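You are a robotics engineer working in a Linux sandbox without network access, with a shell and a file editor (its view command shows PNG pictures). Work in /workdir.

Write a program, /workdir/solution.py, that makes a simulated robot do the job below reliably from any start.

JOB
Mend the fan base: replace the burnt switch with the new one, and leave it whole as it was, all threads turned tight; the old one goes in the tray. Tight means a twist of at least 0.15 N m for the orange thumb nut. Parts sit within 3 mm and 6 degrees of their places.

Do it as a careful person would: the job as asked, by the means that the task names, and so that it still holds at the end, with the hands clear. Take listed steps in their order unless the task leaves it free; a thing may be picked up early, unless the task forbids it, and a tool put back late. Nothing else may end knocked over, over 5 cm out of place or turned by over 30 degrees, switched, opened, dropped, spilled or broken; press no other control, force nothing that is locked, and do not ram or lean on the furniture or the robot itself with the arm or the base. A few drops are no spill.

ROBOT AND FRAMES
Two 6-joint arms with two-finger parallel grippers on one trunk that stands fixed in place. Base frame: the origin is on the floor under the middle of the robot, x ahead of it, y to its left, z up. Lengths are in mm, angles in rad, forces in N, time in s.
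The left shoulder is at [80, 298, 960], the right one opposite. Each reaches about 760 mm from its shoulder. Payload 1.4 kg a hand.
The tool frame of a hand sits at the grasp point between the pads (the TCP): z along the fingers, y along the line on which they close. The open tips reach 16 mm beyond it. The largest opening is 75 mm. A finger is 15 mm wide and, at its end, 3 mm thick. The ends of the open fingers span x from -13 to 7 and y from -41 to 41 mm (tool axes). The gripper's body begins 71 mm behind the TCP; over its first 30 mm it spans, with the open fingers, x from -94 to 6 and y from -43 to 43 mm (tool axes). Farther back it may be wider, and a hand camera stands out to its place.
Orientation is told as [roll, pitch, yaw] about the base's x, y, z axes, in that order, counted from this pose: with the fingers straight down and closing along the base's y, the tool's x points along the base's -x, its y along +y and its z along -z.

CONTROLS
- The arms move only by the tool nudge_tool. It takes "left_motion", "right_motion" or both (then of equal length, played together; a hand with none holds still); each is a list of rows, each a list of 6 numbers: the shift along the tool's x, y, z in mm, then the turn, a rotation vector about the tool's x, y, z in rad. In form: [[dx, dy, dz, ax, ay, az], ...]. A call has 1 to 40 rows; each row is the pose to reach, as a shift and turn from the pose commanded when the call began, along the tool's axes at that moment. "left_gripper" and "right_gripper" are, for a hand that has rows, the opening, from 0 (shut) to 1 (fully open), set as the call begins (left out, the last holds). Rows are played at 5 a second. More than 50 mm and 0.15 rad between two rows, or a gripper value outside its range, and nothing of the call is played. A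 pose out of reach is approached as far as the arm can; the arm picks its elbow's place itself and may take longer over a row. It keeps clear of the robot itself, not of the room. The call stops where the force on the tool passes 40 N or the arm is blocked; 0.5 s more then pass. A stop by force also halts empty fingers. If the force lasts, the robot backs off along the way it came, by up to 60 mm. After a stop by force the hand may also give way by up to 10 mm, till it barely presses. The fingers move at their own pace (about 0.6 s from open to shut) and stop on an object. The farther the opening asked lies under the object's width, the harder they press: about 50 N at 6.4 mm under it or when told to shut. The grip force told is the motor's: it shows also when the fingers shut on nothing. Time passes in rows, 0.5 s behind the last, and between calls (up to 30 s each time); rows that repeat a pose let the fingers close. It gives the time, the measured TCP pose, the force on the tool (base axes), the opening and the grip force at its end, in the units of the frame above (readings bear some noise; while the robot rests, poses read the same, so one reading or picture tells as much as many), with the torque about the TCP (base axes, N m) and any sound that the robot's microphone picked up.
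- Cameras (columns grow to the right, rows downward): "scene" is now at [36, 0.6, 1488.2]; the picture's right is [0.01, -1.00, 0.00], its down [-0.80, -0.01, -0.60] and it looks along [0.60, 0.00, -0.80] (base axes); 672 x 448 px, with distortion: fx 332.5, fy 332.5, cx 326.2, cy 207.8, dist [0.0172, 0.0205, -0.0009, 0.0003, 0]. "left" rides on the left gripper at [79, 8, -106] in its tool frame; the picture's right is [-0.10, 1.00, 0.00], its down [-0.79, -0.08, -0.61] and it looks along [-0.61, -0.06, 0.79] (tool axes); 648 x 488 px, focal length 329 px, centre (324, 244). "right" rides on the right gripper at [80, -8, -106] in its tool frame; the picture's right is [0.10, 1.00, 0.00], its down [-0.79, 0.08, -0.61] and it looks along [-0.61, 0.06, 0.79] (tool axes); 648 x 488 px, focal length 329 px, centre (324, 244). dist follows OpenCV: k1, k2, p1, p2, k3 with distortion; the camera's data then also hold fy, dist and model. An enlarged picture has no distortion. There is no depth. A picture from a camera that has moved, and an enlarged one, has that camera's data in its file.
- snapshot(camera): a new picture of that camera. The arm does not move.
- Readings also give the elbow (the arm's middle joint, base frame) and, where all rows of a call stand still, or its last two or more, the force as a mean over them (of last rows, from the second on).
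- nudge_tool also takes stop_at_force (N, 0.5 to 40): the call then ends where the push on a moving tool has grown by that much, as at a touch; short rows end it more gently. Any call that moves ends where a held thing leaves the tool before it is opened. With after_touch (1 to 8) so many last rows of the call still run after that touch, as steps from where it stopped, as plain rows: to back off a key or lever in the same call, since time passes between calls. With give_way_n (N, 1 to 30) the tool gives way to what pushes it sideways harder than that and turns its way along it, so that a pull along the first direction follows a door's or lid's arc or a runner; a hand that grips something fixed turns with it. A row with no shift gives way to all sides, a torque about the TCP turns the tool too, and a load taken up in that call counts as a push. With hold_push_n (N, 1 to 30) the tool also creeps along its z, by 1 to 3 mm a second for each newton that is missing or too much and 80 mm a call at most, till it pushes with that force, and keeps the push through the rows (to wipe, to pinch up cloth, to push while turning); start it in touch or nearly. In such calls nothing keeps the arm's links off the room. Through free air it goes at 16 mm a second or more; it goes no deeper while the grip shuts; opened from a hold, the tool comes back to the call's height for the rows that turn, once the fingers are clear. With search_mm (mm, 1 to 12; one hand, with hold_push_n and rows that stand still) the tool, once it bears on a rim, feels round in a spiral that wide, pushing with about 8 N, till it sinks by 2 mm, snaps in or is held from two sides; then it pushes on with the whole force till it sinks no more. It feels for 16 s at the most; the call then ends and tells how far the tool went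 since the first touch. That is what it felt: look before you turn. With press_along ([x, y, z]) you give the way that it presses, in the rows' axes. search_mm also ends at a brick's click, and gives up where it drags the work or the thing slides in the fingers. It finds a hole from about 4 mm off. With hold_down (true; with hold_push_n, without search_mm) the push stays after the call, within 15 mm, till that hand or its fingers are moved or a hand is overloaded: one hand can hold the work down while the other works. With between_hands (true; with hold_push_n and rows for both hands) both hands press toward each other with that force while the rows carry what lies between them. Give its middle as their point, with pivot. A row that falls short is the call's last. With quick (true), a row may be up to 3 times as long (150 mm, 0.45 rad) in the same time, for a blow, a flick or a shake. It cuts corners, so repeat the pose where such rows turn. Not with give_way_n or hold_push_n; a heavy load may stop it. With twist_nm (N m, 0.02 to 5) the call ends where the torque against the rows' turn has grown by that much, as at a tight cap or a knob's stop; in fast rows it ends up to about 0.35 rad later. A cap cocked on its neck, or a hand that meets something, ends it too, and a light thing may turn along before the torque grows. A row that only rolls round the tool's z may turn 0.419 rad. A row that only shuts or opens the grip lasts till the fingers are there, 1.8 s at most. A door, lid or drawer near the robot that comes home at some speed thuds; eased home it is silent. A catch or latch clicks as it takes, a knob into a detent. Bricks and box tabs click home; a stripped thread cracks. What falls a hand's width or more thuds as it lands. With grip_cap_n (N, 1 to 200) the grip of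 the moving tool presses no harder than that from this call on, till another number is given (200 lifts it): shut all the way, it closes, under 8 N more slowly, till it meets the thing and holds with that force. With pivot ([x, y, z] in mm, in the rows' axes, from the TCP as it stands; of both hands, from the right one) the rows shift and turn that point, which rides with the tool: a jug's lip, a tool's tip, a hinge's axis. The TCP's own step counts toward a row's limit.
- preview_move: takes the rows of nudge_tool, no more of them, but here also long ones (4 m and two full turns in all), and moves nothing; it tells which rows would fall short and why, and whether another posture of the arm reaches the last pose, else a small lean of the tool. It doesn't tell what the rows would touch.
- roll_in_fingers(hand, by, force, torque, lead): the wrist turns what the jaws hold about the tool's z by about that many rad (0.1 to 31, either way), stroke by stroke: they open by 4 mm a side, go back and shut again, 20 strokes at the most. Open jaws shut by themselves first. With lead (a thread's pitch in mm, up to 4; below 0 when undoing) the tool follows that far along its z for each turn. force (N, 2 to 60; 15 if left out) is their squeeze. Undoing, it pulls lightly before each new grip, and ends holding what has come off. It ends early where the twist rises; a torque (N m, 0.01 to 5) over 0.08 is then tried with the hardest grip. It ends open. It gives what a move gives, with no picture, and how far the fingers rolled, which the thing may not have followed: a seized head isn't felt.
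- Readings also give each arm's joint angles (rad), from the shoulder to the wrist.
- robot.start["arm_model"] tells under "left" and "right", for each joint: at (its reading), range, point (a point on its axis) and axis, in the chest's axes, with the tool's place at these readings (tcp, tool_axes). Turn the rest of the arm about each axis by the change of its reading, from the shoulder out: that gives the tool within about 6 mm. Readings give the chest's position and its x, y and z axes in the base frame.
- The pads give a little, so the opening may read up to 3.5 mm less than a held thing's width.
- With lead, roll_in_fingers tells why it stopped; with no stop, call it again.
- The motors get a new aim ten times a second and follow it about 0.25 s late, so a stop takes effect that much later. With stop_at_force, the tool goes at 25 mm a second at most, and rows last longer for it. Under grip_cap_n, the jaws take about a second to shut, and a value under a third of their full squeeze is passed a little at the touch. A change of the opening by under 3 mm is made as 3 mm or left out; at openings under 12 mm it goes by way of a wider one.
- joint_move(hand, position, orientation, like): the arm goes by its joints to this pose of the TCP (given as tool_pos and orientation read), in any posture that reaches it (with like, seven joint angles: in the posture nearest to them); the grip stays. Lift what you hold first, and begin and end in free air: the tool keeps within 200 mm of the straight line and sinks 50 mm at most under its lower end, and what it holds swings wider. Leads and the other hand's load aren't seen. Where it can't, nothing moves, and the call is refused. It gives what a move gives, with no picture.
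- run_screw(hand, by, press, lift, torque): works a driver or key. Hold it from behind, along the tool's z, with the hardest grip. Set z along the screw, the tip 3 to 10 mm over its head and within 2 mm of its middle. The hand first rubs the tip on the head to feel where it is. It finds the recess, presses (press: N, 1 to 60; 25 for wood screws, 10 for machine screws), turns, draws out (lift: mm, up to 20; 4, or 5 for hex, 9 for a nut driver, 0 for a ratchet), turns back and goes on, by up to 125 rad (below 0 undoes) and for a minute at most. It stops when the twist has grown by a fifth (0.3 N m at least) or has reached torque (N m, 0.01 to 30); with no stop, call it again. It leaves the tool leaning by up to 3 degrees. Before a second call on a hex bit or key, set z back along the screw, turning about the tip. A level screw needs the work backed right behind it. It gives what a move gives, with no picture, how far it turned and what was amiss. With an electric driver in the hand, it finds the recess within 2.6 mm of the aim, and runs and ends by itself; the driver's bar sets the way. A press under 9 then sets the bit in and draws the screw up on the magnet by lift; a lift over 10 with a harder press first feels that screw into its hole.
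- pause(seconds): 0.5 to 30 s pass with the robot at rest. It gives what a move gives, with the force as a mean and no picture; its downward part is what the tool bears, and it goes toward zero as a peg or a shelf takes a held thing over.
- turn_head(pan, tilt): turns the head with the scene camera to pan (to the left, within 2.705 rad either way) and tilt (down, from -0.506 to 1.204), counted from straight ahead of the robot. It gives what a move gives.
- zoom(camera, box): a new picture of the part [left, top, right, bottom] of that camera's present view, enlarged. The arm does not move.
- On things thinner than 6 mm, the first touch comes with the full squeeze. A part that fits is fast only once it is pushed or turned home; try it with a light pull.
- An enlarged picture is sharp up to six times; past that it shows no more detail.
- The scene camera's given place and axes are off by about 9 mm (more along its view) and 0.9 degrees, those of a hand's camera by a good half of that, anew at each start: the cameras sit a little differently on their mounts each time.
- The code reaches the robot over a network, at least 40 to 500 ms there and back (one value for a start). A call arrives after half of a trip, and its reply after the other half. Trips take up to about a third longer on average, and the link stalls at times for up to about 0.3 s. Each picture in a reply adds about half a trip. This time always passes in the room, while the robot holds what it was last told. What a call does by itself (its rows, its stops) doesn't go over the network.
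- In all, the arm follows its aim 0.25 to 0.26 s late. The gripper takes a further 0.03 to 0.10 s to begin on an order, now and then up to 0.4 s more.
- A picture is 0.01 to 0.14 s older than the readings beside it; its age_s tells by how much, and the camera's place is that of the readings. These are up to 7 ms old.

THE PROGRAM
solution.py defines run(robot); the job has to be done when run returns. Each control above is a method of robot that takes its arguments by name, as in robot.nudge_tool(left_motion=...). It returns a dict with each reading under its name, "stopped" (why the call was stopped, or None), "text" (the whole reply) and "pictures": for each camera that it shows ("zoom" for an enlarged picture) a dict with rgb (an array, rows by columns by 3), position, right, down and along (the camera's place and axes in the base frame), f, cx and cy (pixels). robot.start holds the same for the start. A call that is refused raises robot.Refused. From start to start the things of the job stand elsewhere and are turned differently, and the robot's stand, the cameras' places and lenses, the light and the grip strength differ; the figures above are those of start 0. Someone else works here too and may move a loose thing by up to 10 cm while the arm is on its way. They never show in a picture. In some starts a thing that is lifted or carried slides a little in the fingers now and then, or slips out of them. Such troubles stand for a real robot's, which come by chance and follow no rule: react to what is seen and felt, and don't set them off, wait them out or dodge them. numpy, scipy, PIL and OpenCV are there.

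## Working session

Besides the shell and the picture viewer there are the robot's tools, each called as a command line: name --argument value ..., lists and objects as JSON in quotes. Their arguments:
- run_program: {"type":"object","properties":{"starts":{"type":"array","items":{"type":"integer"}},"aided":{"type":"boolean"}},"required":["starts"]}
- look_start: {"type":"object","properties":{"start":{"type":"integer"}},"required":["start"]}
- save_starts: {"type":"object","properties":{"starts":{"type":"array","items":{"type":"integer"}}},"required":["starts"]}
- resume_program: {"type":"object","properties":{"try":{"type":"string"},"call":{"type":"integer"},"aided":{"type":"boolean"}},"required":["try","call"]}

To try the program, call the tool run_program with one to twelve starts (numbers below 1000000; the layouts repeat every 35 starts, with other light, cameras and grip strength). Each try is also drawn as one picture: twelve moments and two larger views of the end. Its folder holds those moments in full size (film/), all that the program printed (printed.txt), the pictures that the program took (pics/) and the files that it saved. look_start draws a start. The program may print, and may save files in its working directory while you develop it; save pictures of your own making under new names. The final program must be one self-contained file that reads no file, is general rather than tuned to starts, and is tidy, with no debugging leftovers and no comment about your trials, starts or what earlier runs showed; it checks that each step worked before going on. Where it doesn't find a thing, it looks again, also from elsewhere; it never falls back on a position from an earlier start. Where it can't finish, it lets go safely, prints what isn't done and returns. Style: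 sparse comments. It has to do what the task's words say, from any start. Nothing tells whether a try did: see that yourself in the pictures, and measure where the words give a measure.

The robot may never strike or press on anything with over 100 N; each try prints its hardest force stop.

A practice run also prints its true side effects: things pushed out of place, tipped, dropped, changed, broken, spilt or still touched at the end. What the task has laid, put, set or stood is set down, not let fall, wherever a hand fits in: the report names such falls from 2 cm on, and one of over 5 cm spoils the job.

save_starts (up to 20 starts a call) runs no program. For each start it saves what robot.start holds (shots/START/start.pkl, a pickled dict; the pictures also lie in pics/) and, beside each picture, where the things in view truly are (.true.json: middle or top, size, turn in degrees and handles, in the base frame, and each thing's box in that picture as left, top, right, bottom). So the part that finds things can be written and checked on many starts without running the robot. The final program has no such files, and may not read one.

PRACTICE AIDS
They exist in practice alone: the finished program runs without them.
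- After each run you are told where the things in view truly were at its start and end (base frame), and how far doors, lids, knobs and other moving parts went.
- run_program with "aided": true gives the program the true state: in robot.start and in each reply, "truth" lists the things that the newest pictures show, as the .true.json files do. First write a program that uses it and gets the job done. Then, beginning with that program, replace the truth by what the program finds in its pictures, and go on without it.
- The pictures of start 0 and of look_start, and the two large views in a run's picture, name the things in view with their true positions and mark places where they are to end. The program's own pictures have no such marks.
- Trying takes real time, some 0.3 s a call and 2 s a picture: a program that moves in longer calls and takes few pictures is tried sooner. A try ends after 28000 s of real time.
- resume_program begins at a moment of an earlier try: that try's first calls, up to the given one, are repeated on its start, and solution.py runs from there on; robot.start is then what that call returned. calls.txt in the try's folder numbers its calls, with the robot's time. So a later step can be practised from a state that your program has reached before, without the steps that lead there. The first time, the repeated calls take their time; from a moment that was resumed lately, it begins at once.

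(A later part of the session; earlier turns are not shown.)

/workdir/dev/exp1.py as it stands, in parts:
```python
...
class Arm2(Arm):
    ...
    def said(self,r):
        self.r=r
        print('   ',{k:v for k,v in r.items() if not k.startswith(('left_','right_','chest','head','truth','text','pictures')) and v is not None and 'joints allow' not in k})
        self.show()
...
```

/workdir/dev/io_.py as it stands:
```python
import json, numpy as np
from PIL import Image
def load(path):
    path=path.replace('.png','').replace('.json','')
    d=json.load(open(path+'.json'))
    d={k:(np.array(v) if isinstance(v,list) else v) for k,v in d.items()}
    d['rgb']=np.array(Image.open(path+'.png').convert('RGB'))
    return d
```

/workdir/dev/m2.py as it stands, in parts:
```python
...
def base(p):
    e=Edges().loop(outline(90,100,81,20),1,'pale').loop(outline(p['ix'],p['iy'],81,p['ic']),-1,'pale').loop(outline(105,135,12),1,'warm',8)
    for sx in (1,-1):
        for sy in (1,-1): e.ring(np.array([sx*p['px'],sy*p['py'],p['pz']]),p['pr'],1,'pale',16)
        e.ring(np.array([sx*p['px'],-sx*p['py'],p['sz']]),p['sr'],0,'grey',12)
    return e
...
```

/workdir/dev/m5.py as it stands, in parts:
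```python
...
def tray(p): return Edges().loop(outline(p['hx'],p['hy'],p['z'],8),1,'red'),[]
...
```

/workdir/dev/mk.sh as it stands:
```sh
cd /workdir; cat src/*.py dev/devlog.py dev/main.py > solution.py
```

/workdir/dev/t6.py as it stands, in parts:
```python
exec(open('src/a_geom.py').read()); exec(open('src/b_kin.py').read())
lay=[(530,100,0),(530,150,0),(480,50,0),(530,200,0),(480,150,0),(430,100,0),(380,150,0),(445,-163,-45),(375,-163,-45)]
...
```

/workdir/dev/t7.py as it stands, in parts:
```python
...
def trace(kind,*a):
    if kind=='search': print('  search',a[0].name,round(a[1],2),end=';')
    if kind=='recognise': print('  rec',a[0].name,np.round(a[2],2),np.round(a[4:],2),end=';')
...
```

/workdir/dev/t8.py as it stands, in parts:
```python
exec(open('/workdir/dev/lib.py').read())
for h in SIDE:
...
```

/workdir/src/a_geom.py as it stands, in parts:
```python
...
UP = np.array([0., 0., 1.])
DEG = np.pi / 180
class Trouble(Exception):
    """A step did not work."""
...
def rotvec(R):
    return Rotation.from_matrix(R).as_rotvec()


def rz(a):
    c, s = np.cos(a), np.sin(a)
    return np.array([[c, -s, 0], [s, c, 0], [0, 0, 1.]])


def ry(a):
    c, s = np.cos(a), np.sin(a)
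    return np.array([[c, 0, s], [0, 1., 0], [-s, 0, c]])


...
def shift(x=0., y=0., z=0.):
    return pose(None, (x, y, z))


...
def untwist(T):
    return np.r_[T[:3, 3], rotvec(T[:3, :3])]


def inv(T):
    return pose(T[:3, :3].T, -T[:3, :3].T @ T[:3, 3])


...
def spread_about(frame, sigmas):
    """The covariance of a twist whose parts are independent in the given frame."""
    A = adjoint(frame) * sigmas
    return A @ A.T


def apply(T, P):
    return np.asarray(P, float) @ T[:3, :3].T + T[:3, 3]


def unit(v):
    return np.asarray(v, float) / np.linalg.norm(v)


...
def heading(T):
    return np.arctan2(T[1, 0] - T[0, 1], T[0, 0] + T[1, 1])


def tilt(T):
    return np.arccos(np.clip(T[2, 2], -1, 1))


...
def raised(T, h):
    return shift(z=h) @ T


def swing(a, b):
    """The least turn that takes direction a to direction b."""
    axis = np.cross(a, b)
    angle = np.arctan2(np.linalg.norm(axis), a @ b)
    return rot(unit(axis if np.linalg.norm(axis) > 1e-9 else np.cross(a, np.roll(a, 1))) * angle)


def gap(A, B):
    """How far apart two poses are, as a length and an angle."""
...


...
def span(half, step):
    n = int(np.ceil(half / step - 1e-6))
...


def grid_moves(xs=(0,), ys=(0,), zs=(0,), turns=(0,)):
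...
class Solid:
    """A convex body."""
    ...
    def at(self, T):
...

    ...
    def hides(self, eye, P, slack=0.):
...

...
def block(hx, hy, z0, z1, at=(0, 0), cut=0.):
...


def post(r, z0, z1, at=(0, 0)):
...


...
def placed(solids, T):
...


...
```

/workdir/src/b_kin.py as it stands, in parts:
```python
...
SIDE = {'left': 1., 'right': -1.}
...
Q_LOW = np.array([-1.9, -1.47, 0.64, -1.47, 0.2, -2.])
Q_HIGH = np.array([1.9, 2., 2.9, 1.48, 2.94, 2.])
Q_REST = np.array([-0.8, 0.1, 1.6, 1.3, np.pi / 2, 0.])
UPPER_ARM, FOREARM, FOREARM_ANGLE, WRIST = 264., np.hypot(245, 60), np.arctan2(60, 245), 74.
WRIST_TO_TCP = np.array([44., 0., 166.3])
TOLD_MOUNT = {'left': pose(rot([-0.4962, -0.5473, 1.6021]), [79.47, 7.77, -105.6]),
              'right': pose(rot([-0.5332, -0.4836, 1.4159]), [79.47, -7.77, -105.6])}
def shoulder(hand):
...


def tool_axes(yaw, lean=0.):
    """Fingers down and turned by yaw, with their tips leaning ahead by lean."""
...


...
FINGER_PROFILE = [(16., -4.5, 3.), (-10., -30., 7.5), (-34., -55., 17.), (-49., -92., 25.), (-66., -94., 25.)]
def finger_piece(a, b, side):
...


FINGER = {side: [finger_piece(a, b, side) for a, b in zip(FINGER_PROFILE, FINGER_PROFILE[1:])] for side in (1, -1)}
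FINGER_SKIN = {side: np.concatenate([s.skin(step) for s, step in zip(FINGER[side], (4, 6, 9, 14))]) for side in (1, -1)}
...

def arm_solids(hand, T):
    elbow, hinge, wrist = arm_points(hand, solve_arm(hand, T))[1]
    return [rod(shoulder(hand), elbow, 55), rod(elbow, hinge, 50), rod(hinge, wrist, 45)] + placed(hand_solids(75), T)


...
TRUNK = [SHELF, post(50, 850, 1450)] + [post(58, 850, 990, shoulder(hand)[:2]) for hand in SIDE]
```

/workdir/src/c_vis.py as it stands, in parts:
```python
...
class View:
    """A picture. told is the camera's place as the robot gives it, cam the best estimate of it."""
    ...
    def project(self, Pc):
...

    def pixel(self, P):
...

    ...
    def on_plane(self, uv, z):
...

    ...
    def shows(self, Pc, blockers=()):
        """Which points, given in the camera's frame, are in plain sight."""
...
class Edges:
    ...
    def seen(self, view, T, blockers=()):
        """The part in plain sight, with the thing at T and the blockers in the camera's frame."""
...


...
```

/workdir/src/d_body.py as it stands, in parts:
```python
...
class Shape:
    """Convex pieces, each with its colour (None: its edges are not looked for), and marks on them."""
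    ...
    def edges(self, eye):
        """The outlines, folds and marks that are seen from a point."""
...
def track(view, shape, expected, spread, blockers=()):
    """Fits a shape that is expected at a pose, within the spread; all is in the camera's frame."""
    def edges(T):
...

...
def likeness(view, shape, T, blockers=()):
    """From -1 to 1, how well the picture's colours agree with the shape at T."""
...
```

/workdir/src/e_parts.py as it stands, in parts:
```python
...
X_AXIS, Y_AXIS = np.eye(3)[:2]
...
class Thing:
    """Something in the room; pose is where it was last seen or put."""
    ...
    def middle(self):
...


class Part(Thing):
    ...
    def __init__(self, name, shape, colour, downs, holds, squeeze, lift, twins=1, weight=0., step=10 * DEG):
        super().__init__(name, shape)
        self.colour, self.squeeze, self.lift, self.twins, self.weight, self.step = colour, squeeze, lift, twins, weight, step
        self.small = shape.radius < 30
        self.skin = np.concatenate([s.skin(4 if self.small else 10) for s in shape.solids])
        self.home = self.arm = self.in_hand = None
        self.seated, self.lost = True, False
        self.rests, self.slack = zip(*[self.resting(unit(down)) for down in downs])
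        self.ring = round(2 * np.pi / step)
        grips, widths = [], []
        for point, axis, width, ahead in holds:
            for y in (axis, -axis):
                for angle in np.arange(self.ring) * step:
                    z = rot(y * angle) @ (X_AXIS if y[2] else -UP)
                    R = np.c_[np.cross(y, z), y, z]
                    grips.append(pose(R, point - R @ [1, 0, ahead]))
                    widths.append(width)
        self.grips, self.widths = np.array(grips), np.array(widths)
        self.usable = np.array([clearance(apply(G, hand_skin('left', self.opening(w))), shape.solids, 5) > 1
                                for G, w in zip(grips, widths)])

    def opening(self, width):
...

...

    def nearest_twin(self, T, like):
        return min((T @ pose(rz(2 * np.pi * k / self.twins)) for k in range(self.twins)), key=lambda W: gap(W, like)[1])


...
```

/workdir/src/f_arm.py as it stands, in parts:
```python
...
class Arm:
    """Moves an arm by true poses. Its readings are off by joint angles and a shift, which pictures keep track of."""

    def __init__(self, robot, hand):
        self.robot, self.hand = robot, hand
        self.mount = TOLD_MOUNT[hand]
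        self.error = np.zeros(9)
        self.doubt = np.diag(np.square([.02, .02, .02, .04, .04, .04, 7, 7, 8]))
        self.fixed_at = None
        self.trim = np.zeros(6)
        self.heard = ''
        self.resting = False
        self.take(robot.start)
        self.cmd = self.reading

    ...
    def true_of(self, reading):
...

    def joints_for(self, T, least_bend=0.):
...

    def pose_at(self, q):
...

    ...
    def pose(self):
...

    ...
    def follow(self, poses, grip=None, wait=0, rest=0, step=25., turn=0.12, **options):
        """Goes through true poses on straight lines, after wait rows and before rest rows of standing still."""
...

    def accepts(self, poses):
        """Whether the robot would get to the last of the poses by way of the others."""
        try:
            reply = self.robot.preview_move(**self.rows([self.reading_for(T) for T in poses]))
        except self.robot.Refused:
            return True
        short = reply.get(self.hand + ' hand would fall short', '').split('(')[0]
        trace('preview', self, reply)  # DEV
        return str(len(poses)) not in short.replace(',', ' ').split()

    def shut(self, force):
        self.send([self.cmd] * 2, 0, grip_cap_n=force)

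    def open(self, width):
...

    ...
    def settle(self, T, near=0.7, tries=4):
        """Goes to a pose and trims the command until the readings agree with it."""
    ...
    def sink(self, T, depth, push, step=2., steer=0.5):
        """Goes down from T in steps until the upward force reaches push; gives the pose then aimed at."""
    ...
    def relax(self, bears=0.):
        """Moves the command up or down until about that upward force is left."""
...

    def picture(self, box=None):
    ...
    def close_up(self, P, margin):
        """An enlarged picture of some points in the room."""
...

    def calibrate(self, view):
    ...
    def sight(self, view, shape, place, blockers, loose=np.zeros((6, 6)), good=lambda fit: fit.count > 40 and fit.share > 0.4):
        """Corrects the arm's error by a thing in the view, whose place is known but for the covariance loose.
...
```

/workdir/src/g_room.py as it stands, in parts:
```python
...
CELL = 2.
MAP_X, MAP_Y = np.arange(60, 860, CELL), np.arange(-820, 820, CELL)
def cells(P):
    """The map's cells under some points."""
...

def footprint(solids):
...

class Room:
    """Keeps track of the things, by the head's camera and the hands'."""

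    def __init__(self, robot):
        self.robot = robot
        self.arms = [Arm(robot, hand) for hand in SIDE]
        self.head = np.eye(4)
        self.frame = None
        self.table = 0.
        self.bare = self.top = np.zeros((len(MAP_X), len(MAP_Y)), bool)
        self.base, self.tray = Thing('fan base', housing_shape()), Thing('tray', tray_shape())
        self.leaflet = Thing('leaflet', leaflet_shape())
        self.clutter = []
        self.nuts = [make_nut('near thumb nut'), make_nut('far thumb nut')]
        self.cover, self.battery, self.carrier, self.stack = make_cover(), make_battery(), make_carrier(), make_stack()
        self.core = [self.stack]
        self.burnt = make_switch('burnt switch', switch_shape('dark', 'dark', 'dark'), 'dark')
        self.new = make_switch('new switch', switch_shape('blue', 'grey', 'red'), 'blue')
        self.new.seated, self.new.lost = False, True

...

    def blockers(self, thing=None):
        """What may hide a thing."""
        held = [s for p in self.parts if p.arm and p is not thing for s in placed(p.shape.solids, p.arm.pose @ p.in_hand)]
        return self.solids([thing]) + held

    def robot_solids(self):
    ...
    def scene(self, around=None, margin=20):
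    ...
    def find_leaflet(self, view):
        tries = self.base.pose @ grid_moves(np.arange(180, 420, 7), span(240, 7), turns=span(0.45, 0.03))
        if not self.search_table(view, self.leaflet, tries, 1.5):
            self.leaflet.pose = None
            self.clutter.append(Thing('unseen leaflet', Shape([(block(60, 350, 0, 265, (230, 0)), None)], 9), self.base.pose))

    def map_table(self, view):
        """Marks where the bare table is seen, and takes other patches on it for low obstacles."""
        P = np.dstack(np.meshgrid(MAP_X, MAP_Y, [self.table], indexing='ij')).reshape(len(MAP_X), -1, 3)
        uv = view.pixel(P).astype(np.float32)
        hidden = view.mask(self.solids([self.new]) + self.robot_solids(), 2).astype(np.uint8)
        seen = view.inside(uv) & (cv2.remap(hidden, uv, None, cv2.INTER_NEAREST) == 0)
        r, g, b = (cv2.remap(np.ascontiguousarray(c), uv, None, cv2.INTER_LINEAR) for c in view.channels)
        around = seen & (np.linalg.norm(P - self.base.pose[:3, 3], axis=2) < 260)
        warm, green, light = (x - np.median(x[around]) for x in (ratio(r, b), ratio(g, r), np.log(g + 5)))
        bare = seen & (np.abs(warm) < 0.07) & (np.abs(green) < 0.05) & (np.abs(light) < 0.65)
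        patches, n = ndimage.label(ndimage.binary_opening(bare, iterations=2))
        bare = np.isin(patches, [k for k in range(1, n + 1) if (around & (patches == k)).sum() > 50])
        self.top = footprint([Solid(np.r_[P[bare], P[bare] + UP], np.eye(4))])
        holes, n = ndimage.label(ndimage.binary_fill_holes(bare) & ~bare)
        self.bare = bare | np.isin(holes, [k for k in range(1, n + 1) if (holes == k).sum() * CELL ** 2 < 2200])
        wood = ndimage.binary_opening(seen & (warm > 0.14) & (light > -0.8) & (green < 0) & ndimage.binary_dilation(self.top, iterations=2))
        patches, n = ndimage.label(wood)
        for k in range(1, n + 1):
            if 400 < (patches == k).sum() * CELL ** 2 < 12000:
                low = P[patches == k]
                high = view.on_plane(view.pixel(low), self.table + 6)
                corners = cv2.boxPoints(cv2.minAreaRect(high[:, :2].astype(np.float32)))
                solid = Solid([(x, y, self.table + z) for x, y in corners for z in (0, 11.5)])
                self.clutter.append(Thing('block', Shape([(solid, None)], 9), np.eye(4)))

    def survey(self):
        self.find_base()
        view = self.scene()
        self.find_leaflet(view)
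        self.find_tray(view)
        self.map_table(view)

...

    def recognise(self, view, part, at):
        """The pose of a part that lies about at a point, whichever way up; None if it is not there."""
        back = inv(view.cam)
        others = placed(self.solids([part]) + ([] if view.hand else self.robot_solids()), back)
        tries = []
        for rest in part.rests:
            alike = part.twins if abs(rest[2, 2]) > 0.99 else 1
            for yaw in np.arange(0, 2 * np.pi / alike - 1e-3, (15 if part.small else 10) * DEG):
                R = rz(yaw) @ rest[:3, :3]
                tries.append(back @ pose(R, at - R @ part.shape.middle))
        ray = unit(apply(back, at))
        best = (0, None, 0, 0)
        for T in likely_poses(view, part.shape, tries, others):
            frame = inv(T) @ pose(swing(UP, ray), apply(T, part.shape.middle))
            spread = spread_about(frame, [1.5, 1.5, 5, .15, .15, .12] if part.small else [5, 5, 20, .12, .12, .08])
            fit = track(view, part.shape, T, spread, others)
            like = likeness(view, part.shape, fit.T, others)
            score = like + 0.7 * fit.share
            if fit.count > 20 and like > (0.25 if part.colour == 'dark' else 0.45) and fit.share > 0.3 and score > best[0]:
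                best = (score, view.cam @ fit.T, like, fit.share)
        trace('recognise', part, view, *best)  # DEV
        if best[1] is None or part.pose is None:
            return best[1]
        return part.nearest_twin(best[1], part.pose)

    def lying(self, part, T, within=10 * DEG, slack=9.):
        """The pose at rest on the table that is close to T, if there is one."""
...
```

```bash
cd /workdir; python3 - <<'E'
def sub(path,a,b,n=1):
    s=open(path).read(); assert s.count(a)>=1,(path,a); open(path,'w').write(s.replace(a,b) if n==0 else s.replace(a,b,n))
s=open('src/b_kin.py').read()
i=s.index('FINGER = {side'); j=s.index('def arm_solids')
s=s[:i]+'''def finger_skin():
    z = np.r_[16:-10:-4, -10:-66:-6]
    heights, backs, thicknesses = np.transpose(FINGER_PROFILE[::-1])
    return np.concatenate([np.c_[x, y, z] for x in (np.interp(z, heights, backs), 6.5 + 0 * z)
                           for y in (np.interp(z, heights, thicknesses), 0 * z)])


FINGER = {side: [finger_piece(a, b, side) for a, b in zip(FINGER_PROFILE, FINGER_PROFILE[1:])] for side in (1, -1)}
FINGER_SKIN = finger_skin()
PALM = [block(50, 45, -101, -62, (-44, 0)), post(32, -170, -101, (-44, 0))]
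PALM_SKIN = np.concatenate([s.skin(24) for s in PALM + [block(50, 8, -128, -112, (30, 0))]])
CAMERA_SKIN = block(15, 11, -17, 1).skin(16)


def hand_solids(width):
    return PALM + [s.at(shift(y=side * width / 2)) for side in (1, -1) for s in FINGER[side]]


def hand_skin(hand, width):
    finger = FINGER_SKIN + [0, width / 2, 0]
    return np.concatenate([finger, finger * [1, -1, 1], PALM_SKIN, apply(TOLD_MOUNT[hand], CAMERA_SKIN)])


'''+s[j:]
s=s.replace('Q_REST = np.array([-0.8, 0.1, 1.6, 1.3, np.pi / 2, 0.])','Q_REST = np.array([-0.8, 0.05, 1.55, 1.35, np.pi / 2, 0.])')
open('src/b_kin.py','w').write(s)

sub('src/g_room.py','''class Room:
''','''class Terrain:
    """The height of the table and of what stands on it."""

    def __init__(self, table, solids):
        self.widened = {}
        self.heights = np.full((len(MAP_X), len(MAP_Y)), table, np.float32)
        for s in solids:
            i, j = np.nonzero(footprint([s]))
            roof = s.planes[s.planes[:, 2] > 0.1]
            z = (-(np.c_[MAP_X[i], MAP_Y[j]] @ roof[:, :2].T + roof[:, 3]) / roof[:, 2]).min(1)
            self.heights[i, j] = np.maximum(self.heights[i, j], np.minimum(z, s.corners[:, 2].max()))

    def above(self, P, margin):
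        """How high points are over all that is within the margin sideways."""
        if margin not in self.widened:
            disc = cv2.getStructuringElement(cv2.MORPH_ELLIPSE, (2 * round(margin / CELL) + 1,) * 2)
            self.widened[margin] = cv2.dilate(self.heights, disc)
        return P[..., 2] - self.widened[margin][cells(P)]

    def gaps(self, poses, skin, margin):
        """The same for the lowest point of a skin, at each of many poses."""
        chunks = np.array_split(poses, 1 + len(poses) * len(skin) // 500000)
        return np.concatenate([self.above(skin @ T[:, :3, :3].transpose(0, 2, 1) + T[:, None, :3, 3], margin).min(1) for T in chunks])


class Room:
''')
sub('src/g_room.py','        self.table = 0.\n','        self.table = shoulder(\'left\')[2]\n')
sub('src/g_room.py','''    def blockers(self, thing=None):''','''    def terrain(self, but=()):
        return Terrain(self.table, self.solids(but) + TRUNK)

    def blockers(self, thing=None):''')
s=open('src/g_room.py').read()
i=s.index('        patches, n = ndimage.label(ndimage.binary_opening(bare'); j=s.index('    def survey')
s=s[:i]+'''        bare = np.any([patch for patch in patches(bare, 800) if (around & patch).sum() > 200], 0)
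        self.top = footprint([slab(P[bare], 1)])
        self.bare = ndimage.binary_fill_holes(bare)
        for hole in patches(self.bare & ~bare, 2200, 0):
            self.bare &= ~hole
        wood = seen & (warm > 0.14) & (light > -0.8) & (green < 0) & ndimage.binary_dilation(self.top, iterations=4)
        for patch in patches(wood, 400, 2):
            if patch.sum() * CELL ** 2 < 12000:
                self.add_clutter(slab(view.on_plane(view.pixel(P[patch]), self.table + 5) - 5 * UP, 11.5))
        for patch in patches(seen & (green > 0.1) & ~self.top, 8000):
            self.add_clutter(slab(P[patch], 100))

'''+s[j:]
s=s.replace('''            self.clutter.append(Thing('unseen leaflet', Shape([(block(60, 350, 0, 265, (230, 0)), None)], 9), self.base.pose))
''','''            self.add_clutter(block(60, 350, 0, 265, (230, 0)).at(self.base.pose))

    def add_clutter(self, solid):
        self.clutter.append(Thing('obstacle', Shape([(solid, None)], 9), np.eye(4)))
''')
s=s.replace('''class Terrain:''','''def patches(mask, least, thinnest=4):
    """The separate parts of a mask on the map that have at least that area."""
    labels, _ = ndimage.label(ndimage.binary_opening(mask, iterations=thinnest) if thinnest else mask)
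    return [labels == k for k in np.flatnonzero(np.bincount(labels.ravel()) * CELL ** 2 >= least) if k]


def slab(P, height):
    """An upright solid over level points."""
    corners = cv2.approxPolyDP(cv2.convexHull(P[:, :2].astype(np.float32)), 2, True)[:, 0]
    return Solid([(x, y, P[0, 2] + z) for x, y in corners for z in (0, height)])


class Terrain:''')
open('src/g_room.py','w').write(s)
sub('src/e_parts.py','s.skin(4 if self.small else 10)','s.skin(6 if self.small else 16)')
E
cat > src/h_plan.py <<'E'


# ---------------------------------------------------------------- planning

def ease(arm, terrain, tools, width, lift):
    """The cost of each tool pose; infinite where the arm cannot come down to it from lift above."""
    cost = np.full(len(tools), np.inf)
    spare = np.minimum(arm.spare(tools), arm.spare(raised(tools, lift)) + 0.02)
    k = np.flatnonzero(spare > 0)
    skin, q = hand_skin(arm.hand, width), arm.joints_for(tools[k])
    tips, body = skin[skin[:, 2] > -12], skin[skin[:, 2] <= -12]
    wrist = tools[k, :3, 3] - tools[k, :3, :3] @ WRIST_TO_TCP
    pitch, azimuth = q[:, 1:4].sum(1) - np.pi / 2, -SIDE[arm.hand] * q[:, 0]
    hinge = wrist - WRIST * np.c_[np.cos(pitch) * np.cos(azimuth), np.cos(pitch) * np.sin(azimuth), -np.sin(pitch)]
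    k = k[(np.minimum(terrain.above(wrist, 44), terrain.above(hinge, 44)) > 48) & (terrain.gaps(tools[k], tips, 2) > 0.5)]
    room = terrain.gaps(tools[k], body, 8)
    tight = terrain.gaps(tools[k], tips, 8) < 0.5
    cost[k] = np.where(room > 2, 0.6 * np.exp(-np.abs(room) / 8) + 0.5 * tight + 0.5 * np.exp(-spare[k] / 0.12), np.inf)
    for T in arm.shunned:
        like = np.einsum('nij,ij->n', tools[:, :3, :3], T[:3, :3]) > 1 + 2 * np.cos(12 * DEG)
        cost += 1.5 * (like & (np.linalg.norm(tools[:, :3, 3] - T[:3, 3], axis=1) < 40))
    return cost


def leaning(tools):
    return np.arccos(np.clip(-tools[..., 2, 2], -1, 1))


def route(arm, terrain, goal, skin):
    """Tool poses that lead to the goal, as low as they can and clear of everything."""
    start = arm.pose
    first, last = arm.joints_for(start), arm.joints_for(goal)
    count = int(2 + gap(start, goal)[0] / 14 + np.abs(last - first).max() / 0.07)
    t = np.linspace(0, 1, count)[:, None]
    swept = np.array([arm.pose_at(q) for q in first + t * (last - first)])
    line = start[:3, 3] + t * (goal[:3, 3] - start[:3, 3])
    aside = np.cross(UP, line[-1] - line[0])
    best = (np.inf, None)
    for places in [swept[:, :3, 3]] + [line + bulge * np.sin(np.pi * t) * aside for bulge in (0, .2, -.2, .4, -.4)]:
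        path = swept.copy()
        path[:, :3, 3] = places
        for _ in range(2):
            lowest = path[:, 2, 3] + np.maximum(22 - terrain.gaps(path, skin, 20), 0)
            path[:, 2, 3] = np.minimum(np.maximum.accumulate(lowest), np.maximum.accumulate(lowest[::-1])[::-1])
            q = np.clip(arm.joints_for(path, 0.4), Q_LOW - 0.05, Q_HIGH + 0.05)
            path = np.array([arm.pose_at(row) for row in q])
        steps = np.linalg.norm(np.diff(np.r_[line[:1], path[:, :3, 3], line[-1:]], axis=0), axis=1)
        room = terrain.gaps(path, skin, 10).min()
        cost = steps.sum() + 3 * path[:, 2, 3].mean() + 40 * max(15 - room, 0) + 2 * (steps[0] + steps[-1])
        if room > 3 and np.abs(np.diff(q, axis=0)).max() < 0.35 and cost < best[0]:
            best = (cost, path)
    if best[1] is None:
        arm.shunned.append(goal)
        raise Trouble(f'the {arm.hand} hand finds no free way')
    return list(best[1])


def vantage(room, arm, point, distance, but=()):
    """A tool pose from which the hand's camera looks at a point from about that far."""
    toward = np.arctan2(*(point - shoulder(arm.hand))[1::-1])
    tries, costs = [], []
    for turn, lean, far in itertools.product(span(1.5, 0.25), np.arange(-0.5, 0.7, 0.1), (1, 1.25, 1.5, 1.8, 2.2)):
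        R = tool_axes(toward + turn, lean)
        tries.append(pose(R, point - R @ (arm.mount[:3, 3] + far * distance * unit([-0.4, 0, 0.92]))))
        costs.append(far + 0.1 * abs(turn) + 0.3 * abs(lean))
    tries, terrain = np.array(tries), room.terrain()
    costs += ease(arm, terrain, tries, 75, 0) + 9 * (terrain.gaps(tries, hand_skin(arm.hand, 75), 20) < 25)
    solids = room.solids(but)
    for k in np.argsort(costs)[:(costs < 9).sum()]:
        if not any(s.hides(apply(tries[k], arm.mount[:3, 3]), point[None])[0] for s in solids):
            return tries[k], costs[k]
    return None, np.inf


class Goal:
    """Poses at which a part may end, with their costs; suits tells which tool poses may leave it there."""

    def __init__(self, poses, costs=0., fine=False, suits=None):
        self.poses, self.costs, self.fine, self.suits = np.array(poses), np.zeros(len(poses)) + costs, fine, suits


def free_places(room, part, rests, wish, count):
    """Poses on the bare table, at the spots that cost least by their room and by wish, and those costs."""
    taken = room.solids([part]) + [s for other in room.parts if other is not part for s in other.reserved]
    room_left = ndimage.distance_transform_edt(room.bare & ~footprint(taken)) * CELL
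    spots = np.dstack(np.meshgrid(MAP_X[::8], MAP_Y[::8], [room.table], indexing='ij')).reshape(-1, 3)
    inner = np.ptp(part.shape.corners[:, :2], axis=0).min() / 2
    free = room_left[cells(spots)] - inner
    reach = np.min([np.abs(np.linalg.norm((spots - shoulder(hand))[:, :2], axis=1) - 370) for hand in SIDE], 0)
    costs = np.where(free > 12, wish(spots) + np.exp(-free / 30) + (reach / 260) ** 4, np.inf)
    chosen = []
    for k in np.argsort(costs)[:np.isfinite(costs).sum()]:
        if len(chosen) < count and all(np.linalg.norm(spots[k] - spots[other]) > 40 for other in chosen):
            chosen.append(k)
    poses, prices = [], []
    for rest in rests:
        turns = np.arange(0, 2 * np.pi / (part.twins if rest[2, 2] > 0.99 else 1) - 1e-3, 15 * DEG)
        rest = shift(*-apply(rest, part.shape.middle)[:2]) @ rest
        for k, T in itertools.product(chosen, grid_moves(turns=turns) @ rest):
            T = shift(*spots[k]) @ T
            if room_left[cells(apply(T, part.skin))].min() > 8:
                poses.append(T)
                prices.append(costs[k])
    return np.reshape(poses, (-1, 4, 4)), np.array(prices)


class Plan:
    """The cheapest way to get a part to its goal, putting it down in between for another grip or hand if need be."""

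    def __init__(self, room, part, goal, but=()):
        self.arms, self.part, self.goal = room.arms, part, goal
        self.terrain = room.terrain([part, *but])
        here, there = part.middle, goal.poses[goal.costs.argmin(), :3, 3]
        self.stops, self.prices = free_places(
            room, part, part.rests[:3], lambda P: (np.linalg.norm(P - here, axis=1) + np.linalg.norm(P - there, axis=1)) / 900, 36)
        self.slack = np.array([part.slack_at(T) for T in self.stops])
        usable = np.where(part.usable, 0, np.inf)
        self.ends = self.costs(goal.poses, goal.fine, goal.suits) + goal.costs[:, None, None]
        take = self.costs(self.stops)
        rings = take.reshape(len(take), len(self.arms), -1, part.ring)
        give = np.min([np.roll(rings, k, 3).reshape(take.shape) + self.tilting(k * part.step, 0)[:, None, None] for k in range(-2, 3)], 0)
        self.held = self.ends.min(0) + usable
        for _ in range(3):
            self.onward = self.prices + 2 + (take + self.held).min((1, 2))
            self.held = np.minimum(self.held, (give + self.onward[:, None, None]).min(0, initial=np.inf) + usable)

    def tilting(self, angle, more):
        return np.where(abs(angle) <= self.slack + more, 0.4 * (angle / self.slack) ** 2, np.inf)

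    def price(self, arm, tools, width, fine, suits):
        """The cost of holding the part with the tool at each pose."""
        cost = np.full(len(tools), np.inf)
        k = (np.abs(tools[:, 2, 1]) < 0.45) & (tools[:, 2, 2] < -0.45)
        if suits is not None:
            k &= suits(arm, tools)
        cost[k] = ease(arm, self.terrain, tools[k], self.part.opening(width), self.part.lift if fine else 40)
        return cost + (3 if fine else 0.5) * leaning(tools) ** 2 + 3 * tools[:, 2, 1] ** 2

    def costs(self, poses, fine=False, suits=None):
        """By pose, arm and grip."""
        part = self.part
        costs = np.empty((len(poses), len(self.arms), len(part.grips)))
        for (a, arm), width in itertools.product(enumerate(self.arms), set(part.widths)):
            k = part.widths == width
            tools = (poses[:, None] @ part.grips[k]).reshape(-1, 4, 4)
            costs[:, a, k] = self.price(arm, tools, width, fine, suits).reshape(len(poses), k.sum())
        return costs + (part.widths != part.widths[0]) * (3 if fine else 0.1)

    def grip(self):
        """The arm and the number of the grip with which to take the part from where it lies."""
        costs = self.costs(self.part.pose[None], self.part.seated)[0] + self.held
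        a, g = np.unravel_index(costs.argmin(), costs.shape)
        trace('plan', self, a, g, costs[a, g])  # DEV
        if not np.isfinite(costs[a, g]):
            raise Trouble(f'no hand can take the {self.part.name} to its place')
        return self.arms[a], g

    def place(self):
        """Where to put the part that a hand holds, and whether that is the goal."""
        part, goal = self.part, self.goal
        grip = inv(part.in_hand)
        ends = self.price(part.arm, goal.poses @ grip, part.width, goal.fine, goal.suits) + goal.costs
        best = (ends.min(), goal.poses[ends.argmin()], True)
        for angle in span(2 * part.step, part.step / 2):
            point = shift(*apply(part.in_hand, part.shape.middle))
            tools = self.stops @ grip @ point @ pose(ry(angle)) @ inv(point)
            costs = self.price(part.arm, tools, part.width, False, None) + self.tilting(angle, 2 * DEG) + self.onward
            if costs.min(initial=np.inf) < best[0]:
                best = (costs.min(), tools[costs.argmin()] @ part.in_hand, False)
        if not np.isfinite(best[0]):
            raise Trouble(f'there is no place for the {part.name}')
        return best[1:]
E
python3 - <<'E'
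def sub(path,a,b,n=1):
    s=open('/workdir/'+path).read(); assert s.count(a)>=1,(path,a); open('/workdir/'+path,'w').write(s.replace(a,b) if n==0 else s.replace(a,b,n))
sub('src/e_parts.py','''        self.home = self.arm = self.in_hand = None
''','''        self.home = self.arm = self.in_hand = self.width = None
        self.reserved = []
''')
sub('src/e_parts.py','''    def nearest_twin(''','''    def slack_at(self, T):
        return self.slack[np.argmax([rest[2, :3] @ T[2, :3] for rest in self.rests])]

    def nearest_twin(''')
sub('src/f_arm.py','''        self.resting = False
        self.take(robot.start)''','''        self.resting = False
        self.shunned = []
        self.take(robot.start)''')
s=open('/workdir/src/f_arm.py').read()
i=s.index('    def accepts('); j=s.index('    def shut(')
open('/workdir/src/f_arm.py','w').write(s[:i]+s[j:])
E
```

```text
(no output)
```

```bash
cd /workdir; python3 - <<'E'
def sub(path,a,b,n=1):
    s=open('/workdir/'+path).read(); assert s.count(a)>=1,(path,a); open('/workdir/'+path,'w').write(s.replace(a,b) if n==0 else s.replace(a,b,n))
sub('src/h_plan.py',"count = int(2 + gap(start, goal)[0] / 14 + np.abs(last - first).max() / 0.07)","count = int(2 + max(gap(start, goal)[0] / 18, np.abs(last - first).max() / 0.09))")
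sub('src/h_plan.py','''        turns = np.arange(0, 2 * np.pi / (part.twins if rest[2, 2] > 0.99 else 1) - 1e-3, 15 * DEG)
''','')
sub('src/h_plan.py','grid_moves(turns=turns) @ rest','ALL_ROUND @ rest')
sub('src/h_plan.py','''def ease(''','''ALL_ROUND = grid_moves(turns=np.arange(24) * 15 * DEG)
STOPOVER = 2.5


def ease(''')
s=open('src/h_plan.py').read()
i=s.index('    def __init__(self, room, part, goal, but=()):'); j=s.index('    def tilting(')
s=s[:i]+'''    def __init__(self, room, part, goal, but=()):
        self.room, self.arms, self.part, self.goal = room, room.arms, part, goal
        self.terrain = room.terrain([part, *but])
        self.usable = np.where(part.usable, 0, np.inf)
        self.held = (self.costs(goal.poses, goal.fine, goal.suits) + goal.costs[:, None, None]).min(0, initial=np.inf) + self.usable
        self.stops = None

    def add_stops(self):
        """Works out the cost of going on from each stopover, and lowers that of holding the part by each grip."""
        if self.stops is not None:
            return
        part, ends = self.part, (self.part.middle, self.goal.poses[self.goal.costs.argmin(), :3, 3])
        self.stops, prices = free_places(self.room, part, part.rests[:3], lambda P: sum(np.linalg.norm(P - e, axis=1) for e in ends) / 900, 36)
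        self.slack = np.array([part.slack_at(T) for T in self.stops])
        take = self.costs(self.stops)
        rings = take.reshape(len(take), len(self.arms), -1, part.ring)
        give = np.min([np.roll(rings, k, 3).reshape(take.shape) + self.tilting(k * part.step, 0)[:, None, None] for k in range(-2, 3)], 0)
        for _ in range(3):
            self.onward = STOPOVER + prices + (take + self.held).min((1, 2))
            self.held = np.minimum(self.held, (give + self.onward[:, None, None]).min(0, initial=np.inf) + self.usable)

'''+s[j:]
s=s.replace('''        costs = self.costs(self.part.pose[None], self.part.seated)[0] + self.held
''','''        take = self.costs(self.part.pose[None], self.part.seated)[0]
        if not (take + self.held).min() < (take + self.usable).min() + self.held.min() + STOPOVER:
            self.add_stops()
        costs = take + self.held
''')
s=s.replace('''        for angle in span(2 * part.step, part.step / 2):
''','''        if best[0] < self.held.min() + STOPOVER:
            return best[1:]
        self.add_stops()
        for angle in span(2 * part.step, part.step / 2):
''')
s+='''

def parking(room, part):
    """Places on the table for a part that is taken off the base."""
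    def wish(P):
        crowd = sum(np.exp(-(np.linalg.norm(P - t.middle, axis=1) - part.shape.radius) / 70) for t in (room.new, room.tray) if t.pose is not None)
        return np.linalg.norm(P - part.home[:3, 3], axis=1) / 250 + 2 * crowd

    poses, costs = free_places(room, part, part.rests[:1], wish, 30)
    if len(poses) == 0:
        raise Trouble(f'there is no room for the {part.name}')
    return Goal(poses, costs)


def in_tray(room, part):
    spots = room.tray.pose @ grid_moves((0, -22, 22), zs=[4])
    rests = [shift(*-apply(rest, part.shape.middle)[:2]) @ rest for rest in part.rests]
    return Goal([S @ T @ rest for S in spots for T in ALL_ROUND for rest in rests], np.repeat([0, 0.5, 0.5], len(ALL_ROUND) * len(rests)))


def in_seat(part):
    return Goal([part.home @ pose(rz(2 * np.pi * k / part.twins)) for k in range(part.twins)], fine=True)


def stroke_for(room, nut):
    """The arm that turns a nut best, and the tool poses of its anticlockwise stroke."""
    terrain, step = room.terrain([nut]), 8 * DEG
    best = (np.inf, None, None)
    for arm, g in itertools.product(room.arms, range(-4, 5)):
        tools = nut.home @ grid_moves(turns=np.arange(90) * step) @ nut.grips[g % nut.ring]
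        costs = ease(arm, terrain, tools, nut.opening(nut.widths[0]), 25) + 2 * leaning(tools) ** 2
        for i, n in itertools.product(range(45), range(5, 26)):
            cost = costs[i:i + n].max() + 2 / ((n - 1) * step)
            if cost < best[0]:
                best = (cost, arm, tools[i:i + n])
    if best[1] is None:
        raise Trouble(f'no hand can turn the {nut.name}')
    return best[1:]


def on_stud(room, nut):
    """The nut on its stud, held as a clockwise stroke begins."""
    turner, stroke = stroke_for(room, nut)
    begin = stroke[-1]

    def suits(arm, tools):
        return (arm is turner) & (np.einsum('nij,ij->n', tools[:, :3, :3], begin[:3, :3]) > 1 + 2 * np.cos(9 * DEG))

    return Goal(nut.home @ grid_moves(turns=np.arange(90) * 4 * DEG), suits=suits)
'''
open('src/h_plan.py','w').write(s)
E
cat > src/i_hands.py <<'E'


# ---------------------------------------------------------------- handling parts

def loose_at(thing, sigmas):
    """The covariance of a thing's pose, from sigmas along and about the room's axes through its middle."""
    return spread_about(inv(thing.pose) @ shift(*thing.middle), sigmas)


class Hands:
    """Finds, takes, carries and puts down parts, with one arm at a time."""

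    def __init__(self, room):
        self.room = room

    def load(self, arm):
        return next((part for part in self.room.parts if part.arm is arm), None)

    def travel(self, arm, goal, opening=None):
        part, skin = self.load(arm), hand_skin(arm.hand, max(arm.width, opening or 0))
        if part:
            skin = np.r_[skin, apply(part.in_hand, part.skin)]
        path = route(arm, self.room.terrain(), goal, skin)
        arm.trim, arm.aim = np.zeros(6), goal
        arm.follow(path[:1] + path + path[-1:] + [goal], opening, rest=1, step=22, turn=0.14)

    def rest(self, arm):
        if not arm.resting:
            self.travel(arm, arm.pose_at(Q_REST))
            arm.resting = True

    def use(self, arm):
        """Gets the other arm out of the way; an arm's first task is to see how it stands to the base."""
        room = self.room
        for other in room.arms:
            if other is not arm:
                self.rest(other)
        if arm.fixed_at is None:
            tool, _ = vantage(room, arm, apply(room.base.pose, [0, 0, 80]), 250, [room.base] + room.parts)
            if tool is not None:
                self.travel(arm, tool, 75)
                if not self.orient(arm):
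                    raise Trouble(f'the {arm.hand} hand does not see the base')

    # ------------------------------------------------------------ looking

    def orient(self, arm, view=None):
        base = self.room.base
        return arm.sight(view or arm.picture(), base.shape, base.pose, self.room.blockers(base)) is not None

    def found(self, part, T):
        level = self.room.lying(part, T)
        part.pose, part.lost = T if level is None else level, False

    def look_for(self, arm, part):
        view = arm.picture()
        self.orient(arm, view)
        for at in self.room.hints(view, part)[:3]:
            T = self.room.recognise(arm.close_up([at], 1.6 * part.shape.radius), part, at)
            if T is not None:
                self.found(part, T)
                return True
        return False

    def search(self, part):
        """Looks for a part with the hand that is out, then with the head, then in the places that the head cannot see."""
        room = self.room
        if any(self.look_for(arm, part) for arm in room.arms if not arm.resting):
            return
        for arm in room.arms:
            self.rest(arm)
        view = room.scene()
        hints = room.hints(view, part)[:4]
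        for at in hints:
            T = room.recognise(room.scene([at], 2 * part.shape.radius), part, at)
            if T is not None:
                return self.found(part, T)
        for point in hints + room.unseen(view, part):
            arm, (tool, _) = min(((arm, vantage(room, arm, point, 200, [part])) for arm in room.arms), key=lambda pair: pair[1][1])
            if tool is not None:
                self.use(arm)
                self.travel(arm, tool, 75)
                if self.look_for(arm, part):
                    return
        raise Trouble(f'the {part.name} is not to be found')

    def locate(self, arm, part, within):
        """Sees just where a part lies that is expected within so many mm."""
        room = self.room
        self.orient(arm)
        view = arm.close_up(apply(part.pose, part.shape.corners), 8 + 2.5 * within)
        level, turn = room.lying(part, part.pose, 2 * DEG, 1) is not None, min(within / part.shape.radius, 0.12)
        loose = loose_at(part, [within, within] + ([0.3, .004, .004] if level else [within, turn, turn]) + [turn])
        blockers = room.blockers(part)
        T = arm.sight(view, part.shape, part.pose, blockers, loose,
                      lambda fit: part.matches(view, fit, placed(blockers, inv(view.cam))))
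        if T is not None:
            level = room.lying(part, T, 4 * DEG, 3)
            part.pose = T if level is None else level
        elif not self.look_for(arm, part):
            part.lost = True
            raise Trouble(f'the {part.name} is not where it was')

    def measure(self, part):
        """Sees how a part sits in the fingers."""
        arm = part.arm
        view = arm.close_up(apply(arm.pose @ part.in_hand, part.shape.corners), 10)
        pads = inv(part.in_hand) @ shift(z=8)
        for wide in (1, 3):
            spread = spread_about(pads, np.array([1.5 * wide, 0.4, 1.5 * wide, .012, .06 * wide, .012]))
            fit = track(view, part.shape, inv(arm.mount) @ part.in_hand, spread)
            trace('measure', part, view, fit)  # DEV
            if part.matches(view, fit):
                part.in_hand = arm.mount @ fit.T
                return True
        return False

    def observe(self, part):
        """Sees how a held part stands to the base."""
        arm, room = part.arm, self.room
        oriented = self.orient(arm)
        self.measure(part)
        return oriented

    def observe_from_above(self, part, height_doubt=1.5):
        """The same with the head's camera, for a part that hides the base from the hand's."""
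        room, T = self.room, part.arm.pose @ part.in_hand
        view = room.scene(np.r_[apply(T, part.shape.corners), apply(room.base.pose, room.base.shape.corners)], 10)
        spread = spread_about(inv(T) @ shift(*T[:3, 3]), [2.5, 2.5, height_doubt, .008, .008, .02])
        back = inv(view.cam)
        fit = track(view, part.shape, back @ T, spread, placed(room.robot_solids(), back))
        trace('above', part, view, fit)  # DEV
        if fit.count > 30 and fit.share > 0.35:
            part.in_hand = inv(part.arm.pose) @ view.cam @ fit.T

    # ------------------------------------------------------------ taking and letting go

    def headroom(self, part, tool):
        """How far the tool has to rise for its tips to be over the part."""
        return apply(part.pose, part.shape.corners)[:, 2].max() - apply(tool, [1, 0, 16])[2] + 4

    def grasp(self, arm, part, width, force=None):
        arm.shut(force or part.squeeze)
        if not -4.5 < arm.width - width < 2.5:
            raise Trouble(f'the fingers missed the {part.name}')

    def hold(self, arm, part, T, width):
        """Notes that the part, which was at T, is now between the pads."""
        held = inv(arm.pose) @ T
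        axis = np.eye(3)[np.abs(held[1, :3]).argmax()] if part.twins < 3 else unit(held[1, :3] * [1, 1, 0] + [0, 0, round(held[1, 2])])
        centre = part.grip_centre(axis)
        R = swing(held[:3, :3] @ axis * np.sign(held[1, :3] @ axis), Y_AXIS) @ held[:3, :3]
        part.in_hand = pose(R, apply(held, centre) * [1, 0, 1] - R @ centre)
        part.arm, part.width, part.seated = arm, width, False

    def take(self, part, arm, g):
        """Picks a part up; False if it lies so far from where it was thought that the grip has to be chosen anew."""
        self.use(arm)
        grip, width, planned = part.grips[g], part.widths[g], part.pose
        over = self.headroom(part, planned @ grip)
        self.travel(arm, raised(planned @ grip, over + 22), part.opening(width))
        for height, within in ((over, 4), (0, 2)):
            if not part.seated:
                self.locate(arm, part, within)
            elif not self.orient(arm):
                raise Trouble('the base is not to be seen')
            moved, turned_by = gap(planned, part.pose)
            if moved > 7 or turned_by > 7 * DEG:
                return False
            arm.aim = part.pose @ grip
            arm.settle(raised(arm.aim, height), 1.2 if height else 0.7)
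        self.grasp(arm, part, width)
        self.hold(arm, part, part.pose, width)
        arm.follow([raised(arm.aim, part.lift)], rest=1, step=5)
        self.measure(part)
        return True

    def let_go(self, part):
        arm = part.arm
        arm.relax()
        part.pose = arm.pose @ part.in_hand
        arm.open(part.opening(part.width))
        part.arm = None
        arm.follow([raised(arm.pose, self.headroom(part, arm.pose) + 12)], rest=1, step=8)

    def put_down(self, part, target):
        arm, room = part.arm, self.room
        self.travel(arm, raised(target, 25) @ inv(part.in_hand))
        self.observe(part)
        arm.aim = target @ inv(part.in_hand)
        if not np.isfinite(ease(arm, room.terrain(), raised(arm.aim, 3)[None], part.opening(part.width), 20)[0]):
            raise Trouble(f'the {part.name} has slid in the fingers')
        arm.settle(raised(arm.aim, 8), 1.5, 2)
        arm.sink(raised(arm.aim, 8), 30, 3)
        if arm.force[2] < 3 or (arm.pose @ part.in_hand)[2, 3] > target[2, 3] + 9:
            raise Trouble(f'the {part.name} did not meet the table where expected')
        self.let_go(part)
        level = room.lying(part, part.pose, 25 * DEG)
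        part.pose = part.pose if level is None else level
        self.locate(arm, part, 3)

    def recover(self):
        """Gets the hand that is out into free air, and notes if it has lost what it held."""
        for arm in self.room.arms:
            if not arm.resting:
                part = self.load(arm)
                if part:
                    arm.shut(part.squeeze)
                    if abs(arm.width - part.width) > 5:
                        part.pose, part.arm, part.lost = arm.pose @ part.in_hand, None, True
                if not self.load(arm):
                    arm.open(min(75, max(arm.width + 10, 30)))
                arm.follow([raised(arm.pose, 25)], rest=1, step=8)
E
python3 - <<'E'
def sub(path,a,b,n=1):
    s=open('/workdir/'+path).read(); assert s.count(a)>=1,(path,a); open('/workdir/'+path,'w').write(s.replace(a,b) if n==0 else s.replace(a,b,n))
sub('src/f_arm.py','''        self.shunned = []
''','''        self.aim, self.shunned = None, []
''')
sub('src/e_parts.py','''    def nearest_twin(''','''    def grip_centre(self, axis):
        return np.array(max(self.holds, key=lambda hold: abs(hold[1] @ axis))[0], float)

    def matches(self, view, fit, blockers=()):
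        """Whether a fit shows this part."""
        if fit.count < 20 or fit.share < 0.3:
            return False
        like = likeness(view, self.shape, fit.T, blockers)
        trace('matches', self, fit, like)  # DEV
        return like > (0.25 if self.colour == 'dark' else 0.45)

    def nearest_twin(''')
sub('src/e_parts.py','''        self.small = shape.radius < 30
''','''        self.holds, self.small = holds, shape.radius < 30
''')
sub('src/g_room.py','''    def recognise(''','''    def unseen(self, view, part):
        """Points, apart from each other, where a part may lie hidden from the head's camera; the likeliest first."""
        P = np.dstack(np.meshgrid(MAP_X[::10], MAP_Y[::10], [0.], indexing='ij')).reshape(-1, 3)
        P[:, 2] = -self.terrain([part]).above(P, 0) + 10
        P = P[self.top[cells(P)] & (P[:, 2] < self.table + 50)]
        back = inv(view.cam)
        P = P[~view.shows(apply(back, P), placed(self.solids([part]) + self.robot_solids(), back))]
        last = self.base.middle if part.pose is None else part.middle
        points = []
        for at in P[np.argsort(np.linalg.norm((P - last)[:, :2], axis=1))]:
            if len(points) < 12 and all(np.linalg.norm(at - other) > 90 for other in points):
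                points.append(at)
        return points

    def recognise(''')
E
cat > dev/devlog.py <<'E'


import pickle, time, os, traceback
np.set_printoptions(precision=2,suppress=True,linewidth=220)
LOGF=open('log.txt','w')
ROOM=[None]
def log(*a):
    print(*a,file=LOGF,flush=True)
def FF():
    return np.eye(4) if ROOM[0] is None or ROOM[0].base.pose is None else ROOM[0].base.pose
def rel(T):
    return (inv(FF())@T)[:3,3]
def show(T):
    return f"{rel(T).round(1)} tilt {np.degrees(tilt(T)):.1f} yaw {np.degrees(heading(inv(FF())@T)):.1f}"
def tw(T):
    x=untwist(T); return f"{x[:3].round(1)} {np.degrees(x[3:]).round(1)}"
def overlay(tag,view,shape,T):
    if not DRAW: return
    im=np.ascontiguousarray(view.rgb[...,::-1]).copy()
    e=shape.edges(inv(T)[:3,3]).seen(view,T)
    for u in view.project(apply(T,e.P)):
        if np.abs(u).max()<1e4: cv2.circle(im,tuple(int(x) for x in np.round(u*16)),14,(255,0,255),-1,cv2.LINE_AA,4)
    os.makedirs('ov',exist_ok=True); cv2.imwrite(f'ov/{CALLS[0]:04d}_{tag}.jpg',im)
DRAW=True
CALLS=[0]
def trace(kind,*a):
    c=f'{CALLS[0]:4d}'
    if kind=='send':
        arm,n,grip,opt=a; r=arm.reply
        extra={k:v for k,v in r.items() if not k.startswith(('left_','right_','chest','head p','truth','text','pictures')) and k!='t' and v is not None and 'joints allow' not in k}
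        opt={k:v for k,v in opt.items() if 'gripper' not in k}
        log(f"{c} {r['t']:.0f} {arm.hand[0]} n{n}",'' if grip is None else f'g{grip:.0f}',rel(arm.pose).round(1),'lag',(arm.reading[:3,3]-arm.cmd[:3,3]).round(1),np.degrees(rotvec(arm.reading[:3,:3]@arm.cmd[:3,:3].T)).round(1),'F',arm.force.round(1),'M',arm.torque,'w',arm.width,opt or '',extra or '')
    elif kind=='sight':
        arm,view,fit,exp,shape=a
        tool=arm.true_of(view.reading); new=tool@arm.mount@exp@inv(fit.T)@inv(arm.mount)
        name=next((t.name for t in [ROOM[0].base,ROOM[0].tray]+ROOM[0].parts if t.shape is shape),'?')
        log(c,'  sight',name,round(fit.share,2),fit.count,'change',(new[:3,3]-tool[:3,3]).round(1),np.degrees(rotvec(new[:3,:3]@tool[:3,:3].T)).round(2))
        if fit.count: overlay('sight',view,shape,fit.T)
    elif kind=='measure':
        part,view,fit=a
        log(c,'  measure',part.name,round(fit.share,2),fit.count,'change',tw(part.arm.mount@fit.T@inv(part.in_hand))); overlay('measure',view,part.shape,fit.T)
    elif kind=='above':
        part,view,fit=a
        log(c,'  above',part.name,round(fit.share,2),fit.count,show(view.cam@fit.T),'was',show(part.arm.pose@part.in_hand)); overlay('above',view,part.shape,fit.T)
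    elif kind=='matches': log(c,'    likeness',round(a[2],2))
    elif kind=='mount': log(c,'mount',a[0].hand,a[1][:3,3],round(a[2],2))
    elif kind=='search': log(c,'search',a[0].name,round(a[1],2),'' if a[2] is None else show(a[2]))
    elif kind=='recognise':
        part,view,score,T,like,share=a
        log(c,'recognise',part.name,round(like,2),round(share,2),'' if T is None else show(T))
        if T is not None: overlay('rec',view,part.shape,inv(view.cam)@T)
    elif kind=='plan':
        plan,ai,g,cost=a; T=plan.part.pose@plan.part.grips[g]
        log(c,'PLAN',plan.part.name,'from',show(plan.part.pose),plan.arms[ai].hand,'width',plan.part.widths[g],'lean',round(np.degrees(np.arcsin(-T[2,0]))),'cost',round(cost,2),'stops' if plan.stops is not None else '')
    elif kind=='checkpoint': checkpoint(*a)
    else: log(c,kind.upper(),*[show(x) if isinstance(x,np.ndarray) and x.shape==(4,4) else x for x in a])
class Counted:
    def __init__(s,robot): s._r=robot
    def __getattr__(s,k):
        v=getattr(s._r,k)
        if k in('start','Refused'): return v
        def f(*a,**kw):
            r=v(*a,**kw); CALLS[0]+=1; return r
        return f
PK=('pose','home','in_hand','width','seated','lost','turns')
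def all_parts(R): return R.nuts+[R.cover,R.battery,R.carrier,R.stack,R.burnt,R.new]
def dump(R):
    return dict(calls=CALLS[0],head=R.head,table=R.table,bare=np.packbits(R.bare),top=np.packbits(R.top),things=[t.pose for t in (R.base,R.tray,R.leaflet)],
        clutter=[t.solids[0].corners for t in R.clutter],core=len(R.core),frame={k:v for k,v in R.frame.__dict__.items() if k in('f','c','h','w','told','cam')},
        parts=[dict({k:getattr(p,k,None) for k in PK},arm=p.arm and p.arm.hand,reserved=[s.corners for s in p.reserved]) for p in all_parts(R)],
        arms=[{k:v for k,v in A.__dict__.items() if k not in('robot','reply','frame')} for A in R.arms],
        frames=[{k:v for k,v in A.frame.__dict__.items() if k in('f','c','h','w','told','cam')} for A in R.arms])
def bare_view(d):
    v=View.__new__(View); v.__dict__.update(d); return v
def restore(R,d):
    CALLS[0]=d['calls']; R.head,R.table=d['head'],d['table']; n=R.bare.size
    R.bare,R.top=(np.unpackbits(d[k])[:n].reshape(R.bare.shape)>0 for k in('bare','top'))
    for t,T in zip((R.base,R.tray,R.leaflet),d['things']): t.pose=T
    for c in d['clutter']: R.add_clutter(Solid(c))
    if d['core']==2: R.core=[R.battery,R.carrier]
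    R.frame=bare_view(d['frame'])
    for A,s,f in zip(R.arms,d['arms'],d['frames']): A.__dict__.update(s); A.frame=bare_view(f)
    for p,s in zip(all_parts(R),d['parts']):
        p.__dict__.update({k:v for k,v in s.items() if v is not None or k!='turns'}); p.arm=next((A for A in R.arms if A.hand==s['arm']),None); p.reserved=[Solid(c) for c in s['reserved']]
def checkpoint(step):
    log('CHECKPOINT',step,'call',CALLS[0]); pickle.dump(dict(dump(ROOM[0]),step=step),open(f'state{step}.pkl','wb'))
E
cat > dev/main.py <<'E'
def run(robot):
    robot=Counted(robot); t0=time.process_time()
    R=ROOM[0]=Room(robot); H=Hands(R)
    try:
        for A in R.arms: A.calibrate(View(robot.start['pictures'][A.hand]))
        for A in R.arms[::-1]: H.rest(A)
        R.survey(); log('base',R.base.pose[:3,3],np.degrees(heading(R.base.pose)),'clutter',[rel(shift(*t.middle)).round(0) for t in R.clutter],time.process_time()-t0)
        checkpoint(0)
        H.search(R.new)
        for A in R.arms: H.use(A); log(A.error, show(A.pose))
        checkpoint(1)
    except Exception:
        log(traceback.format_exc()); print('failed')
    log('cpu',time.process_time()-t0)
E
sh dev/mk.sh; python3 -c "
exec(open('/workdir/dev/lib.py').read())"
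```

```text
(no output)
```

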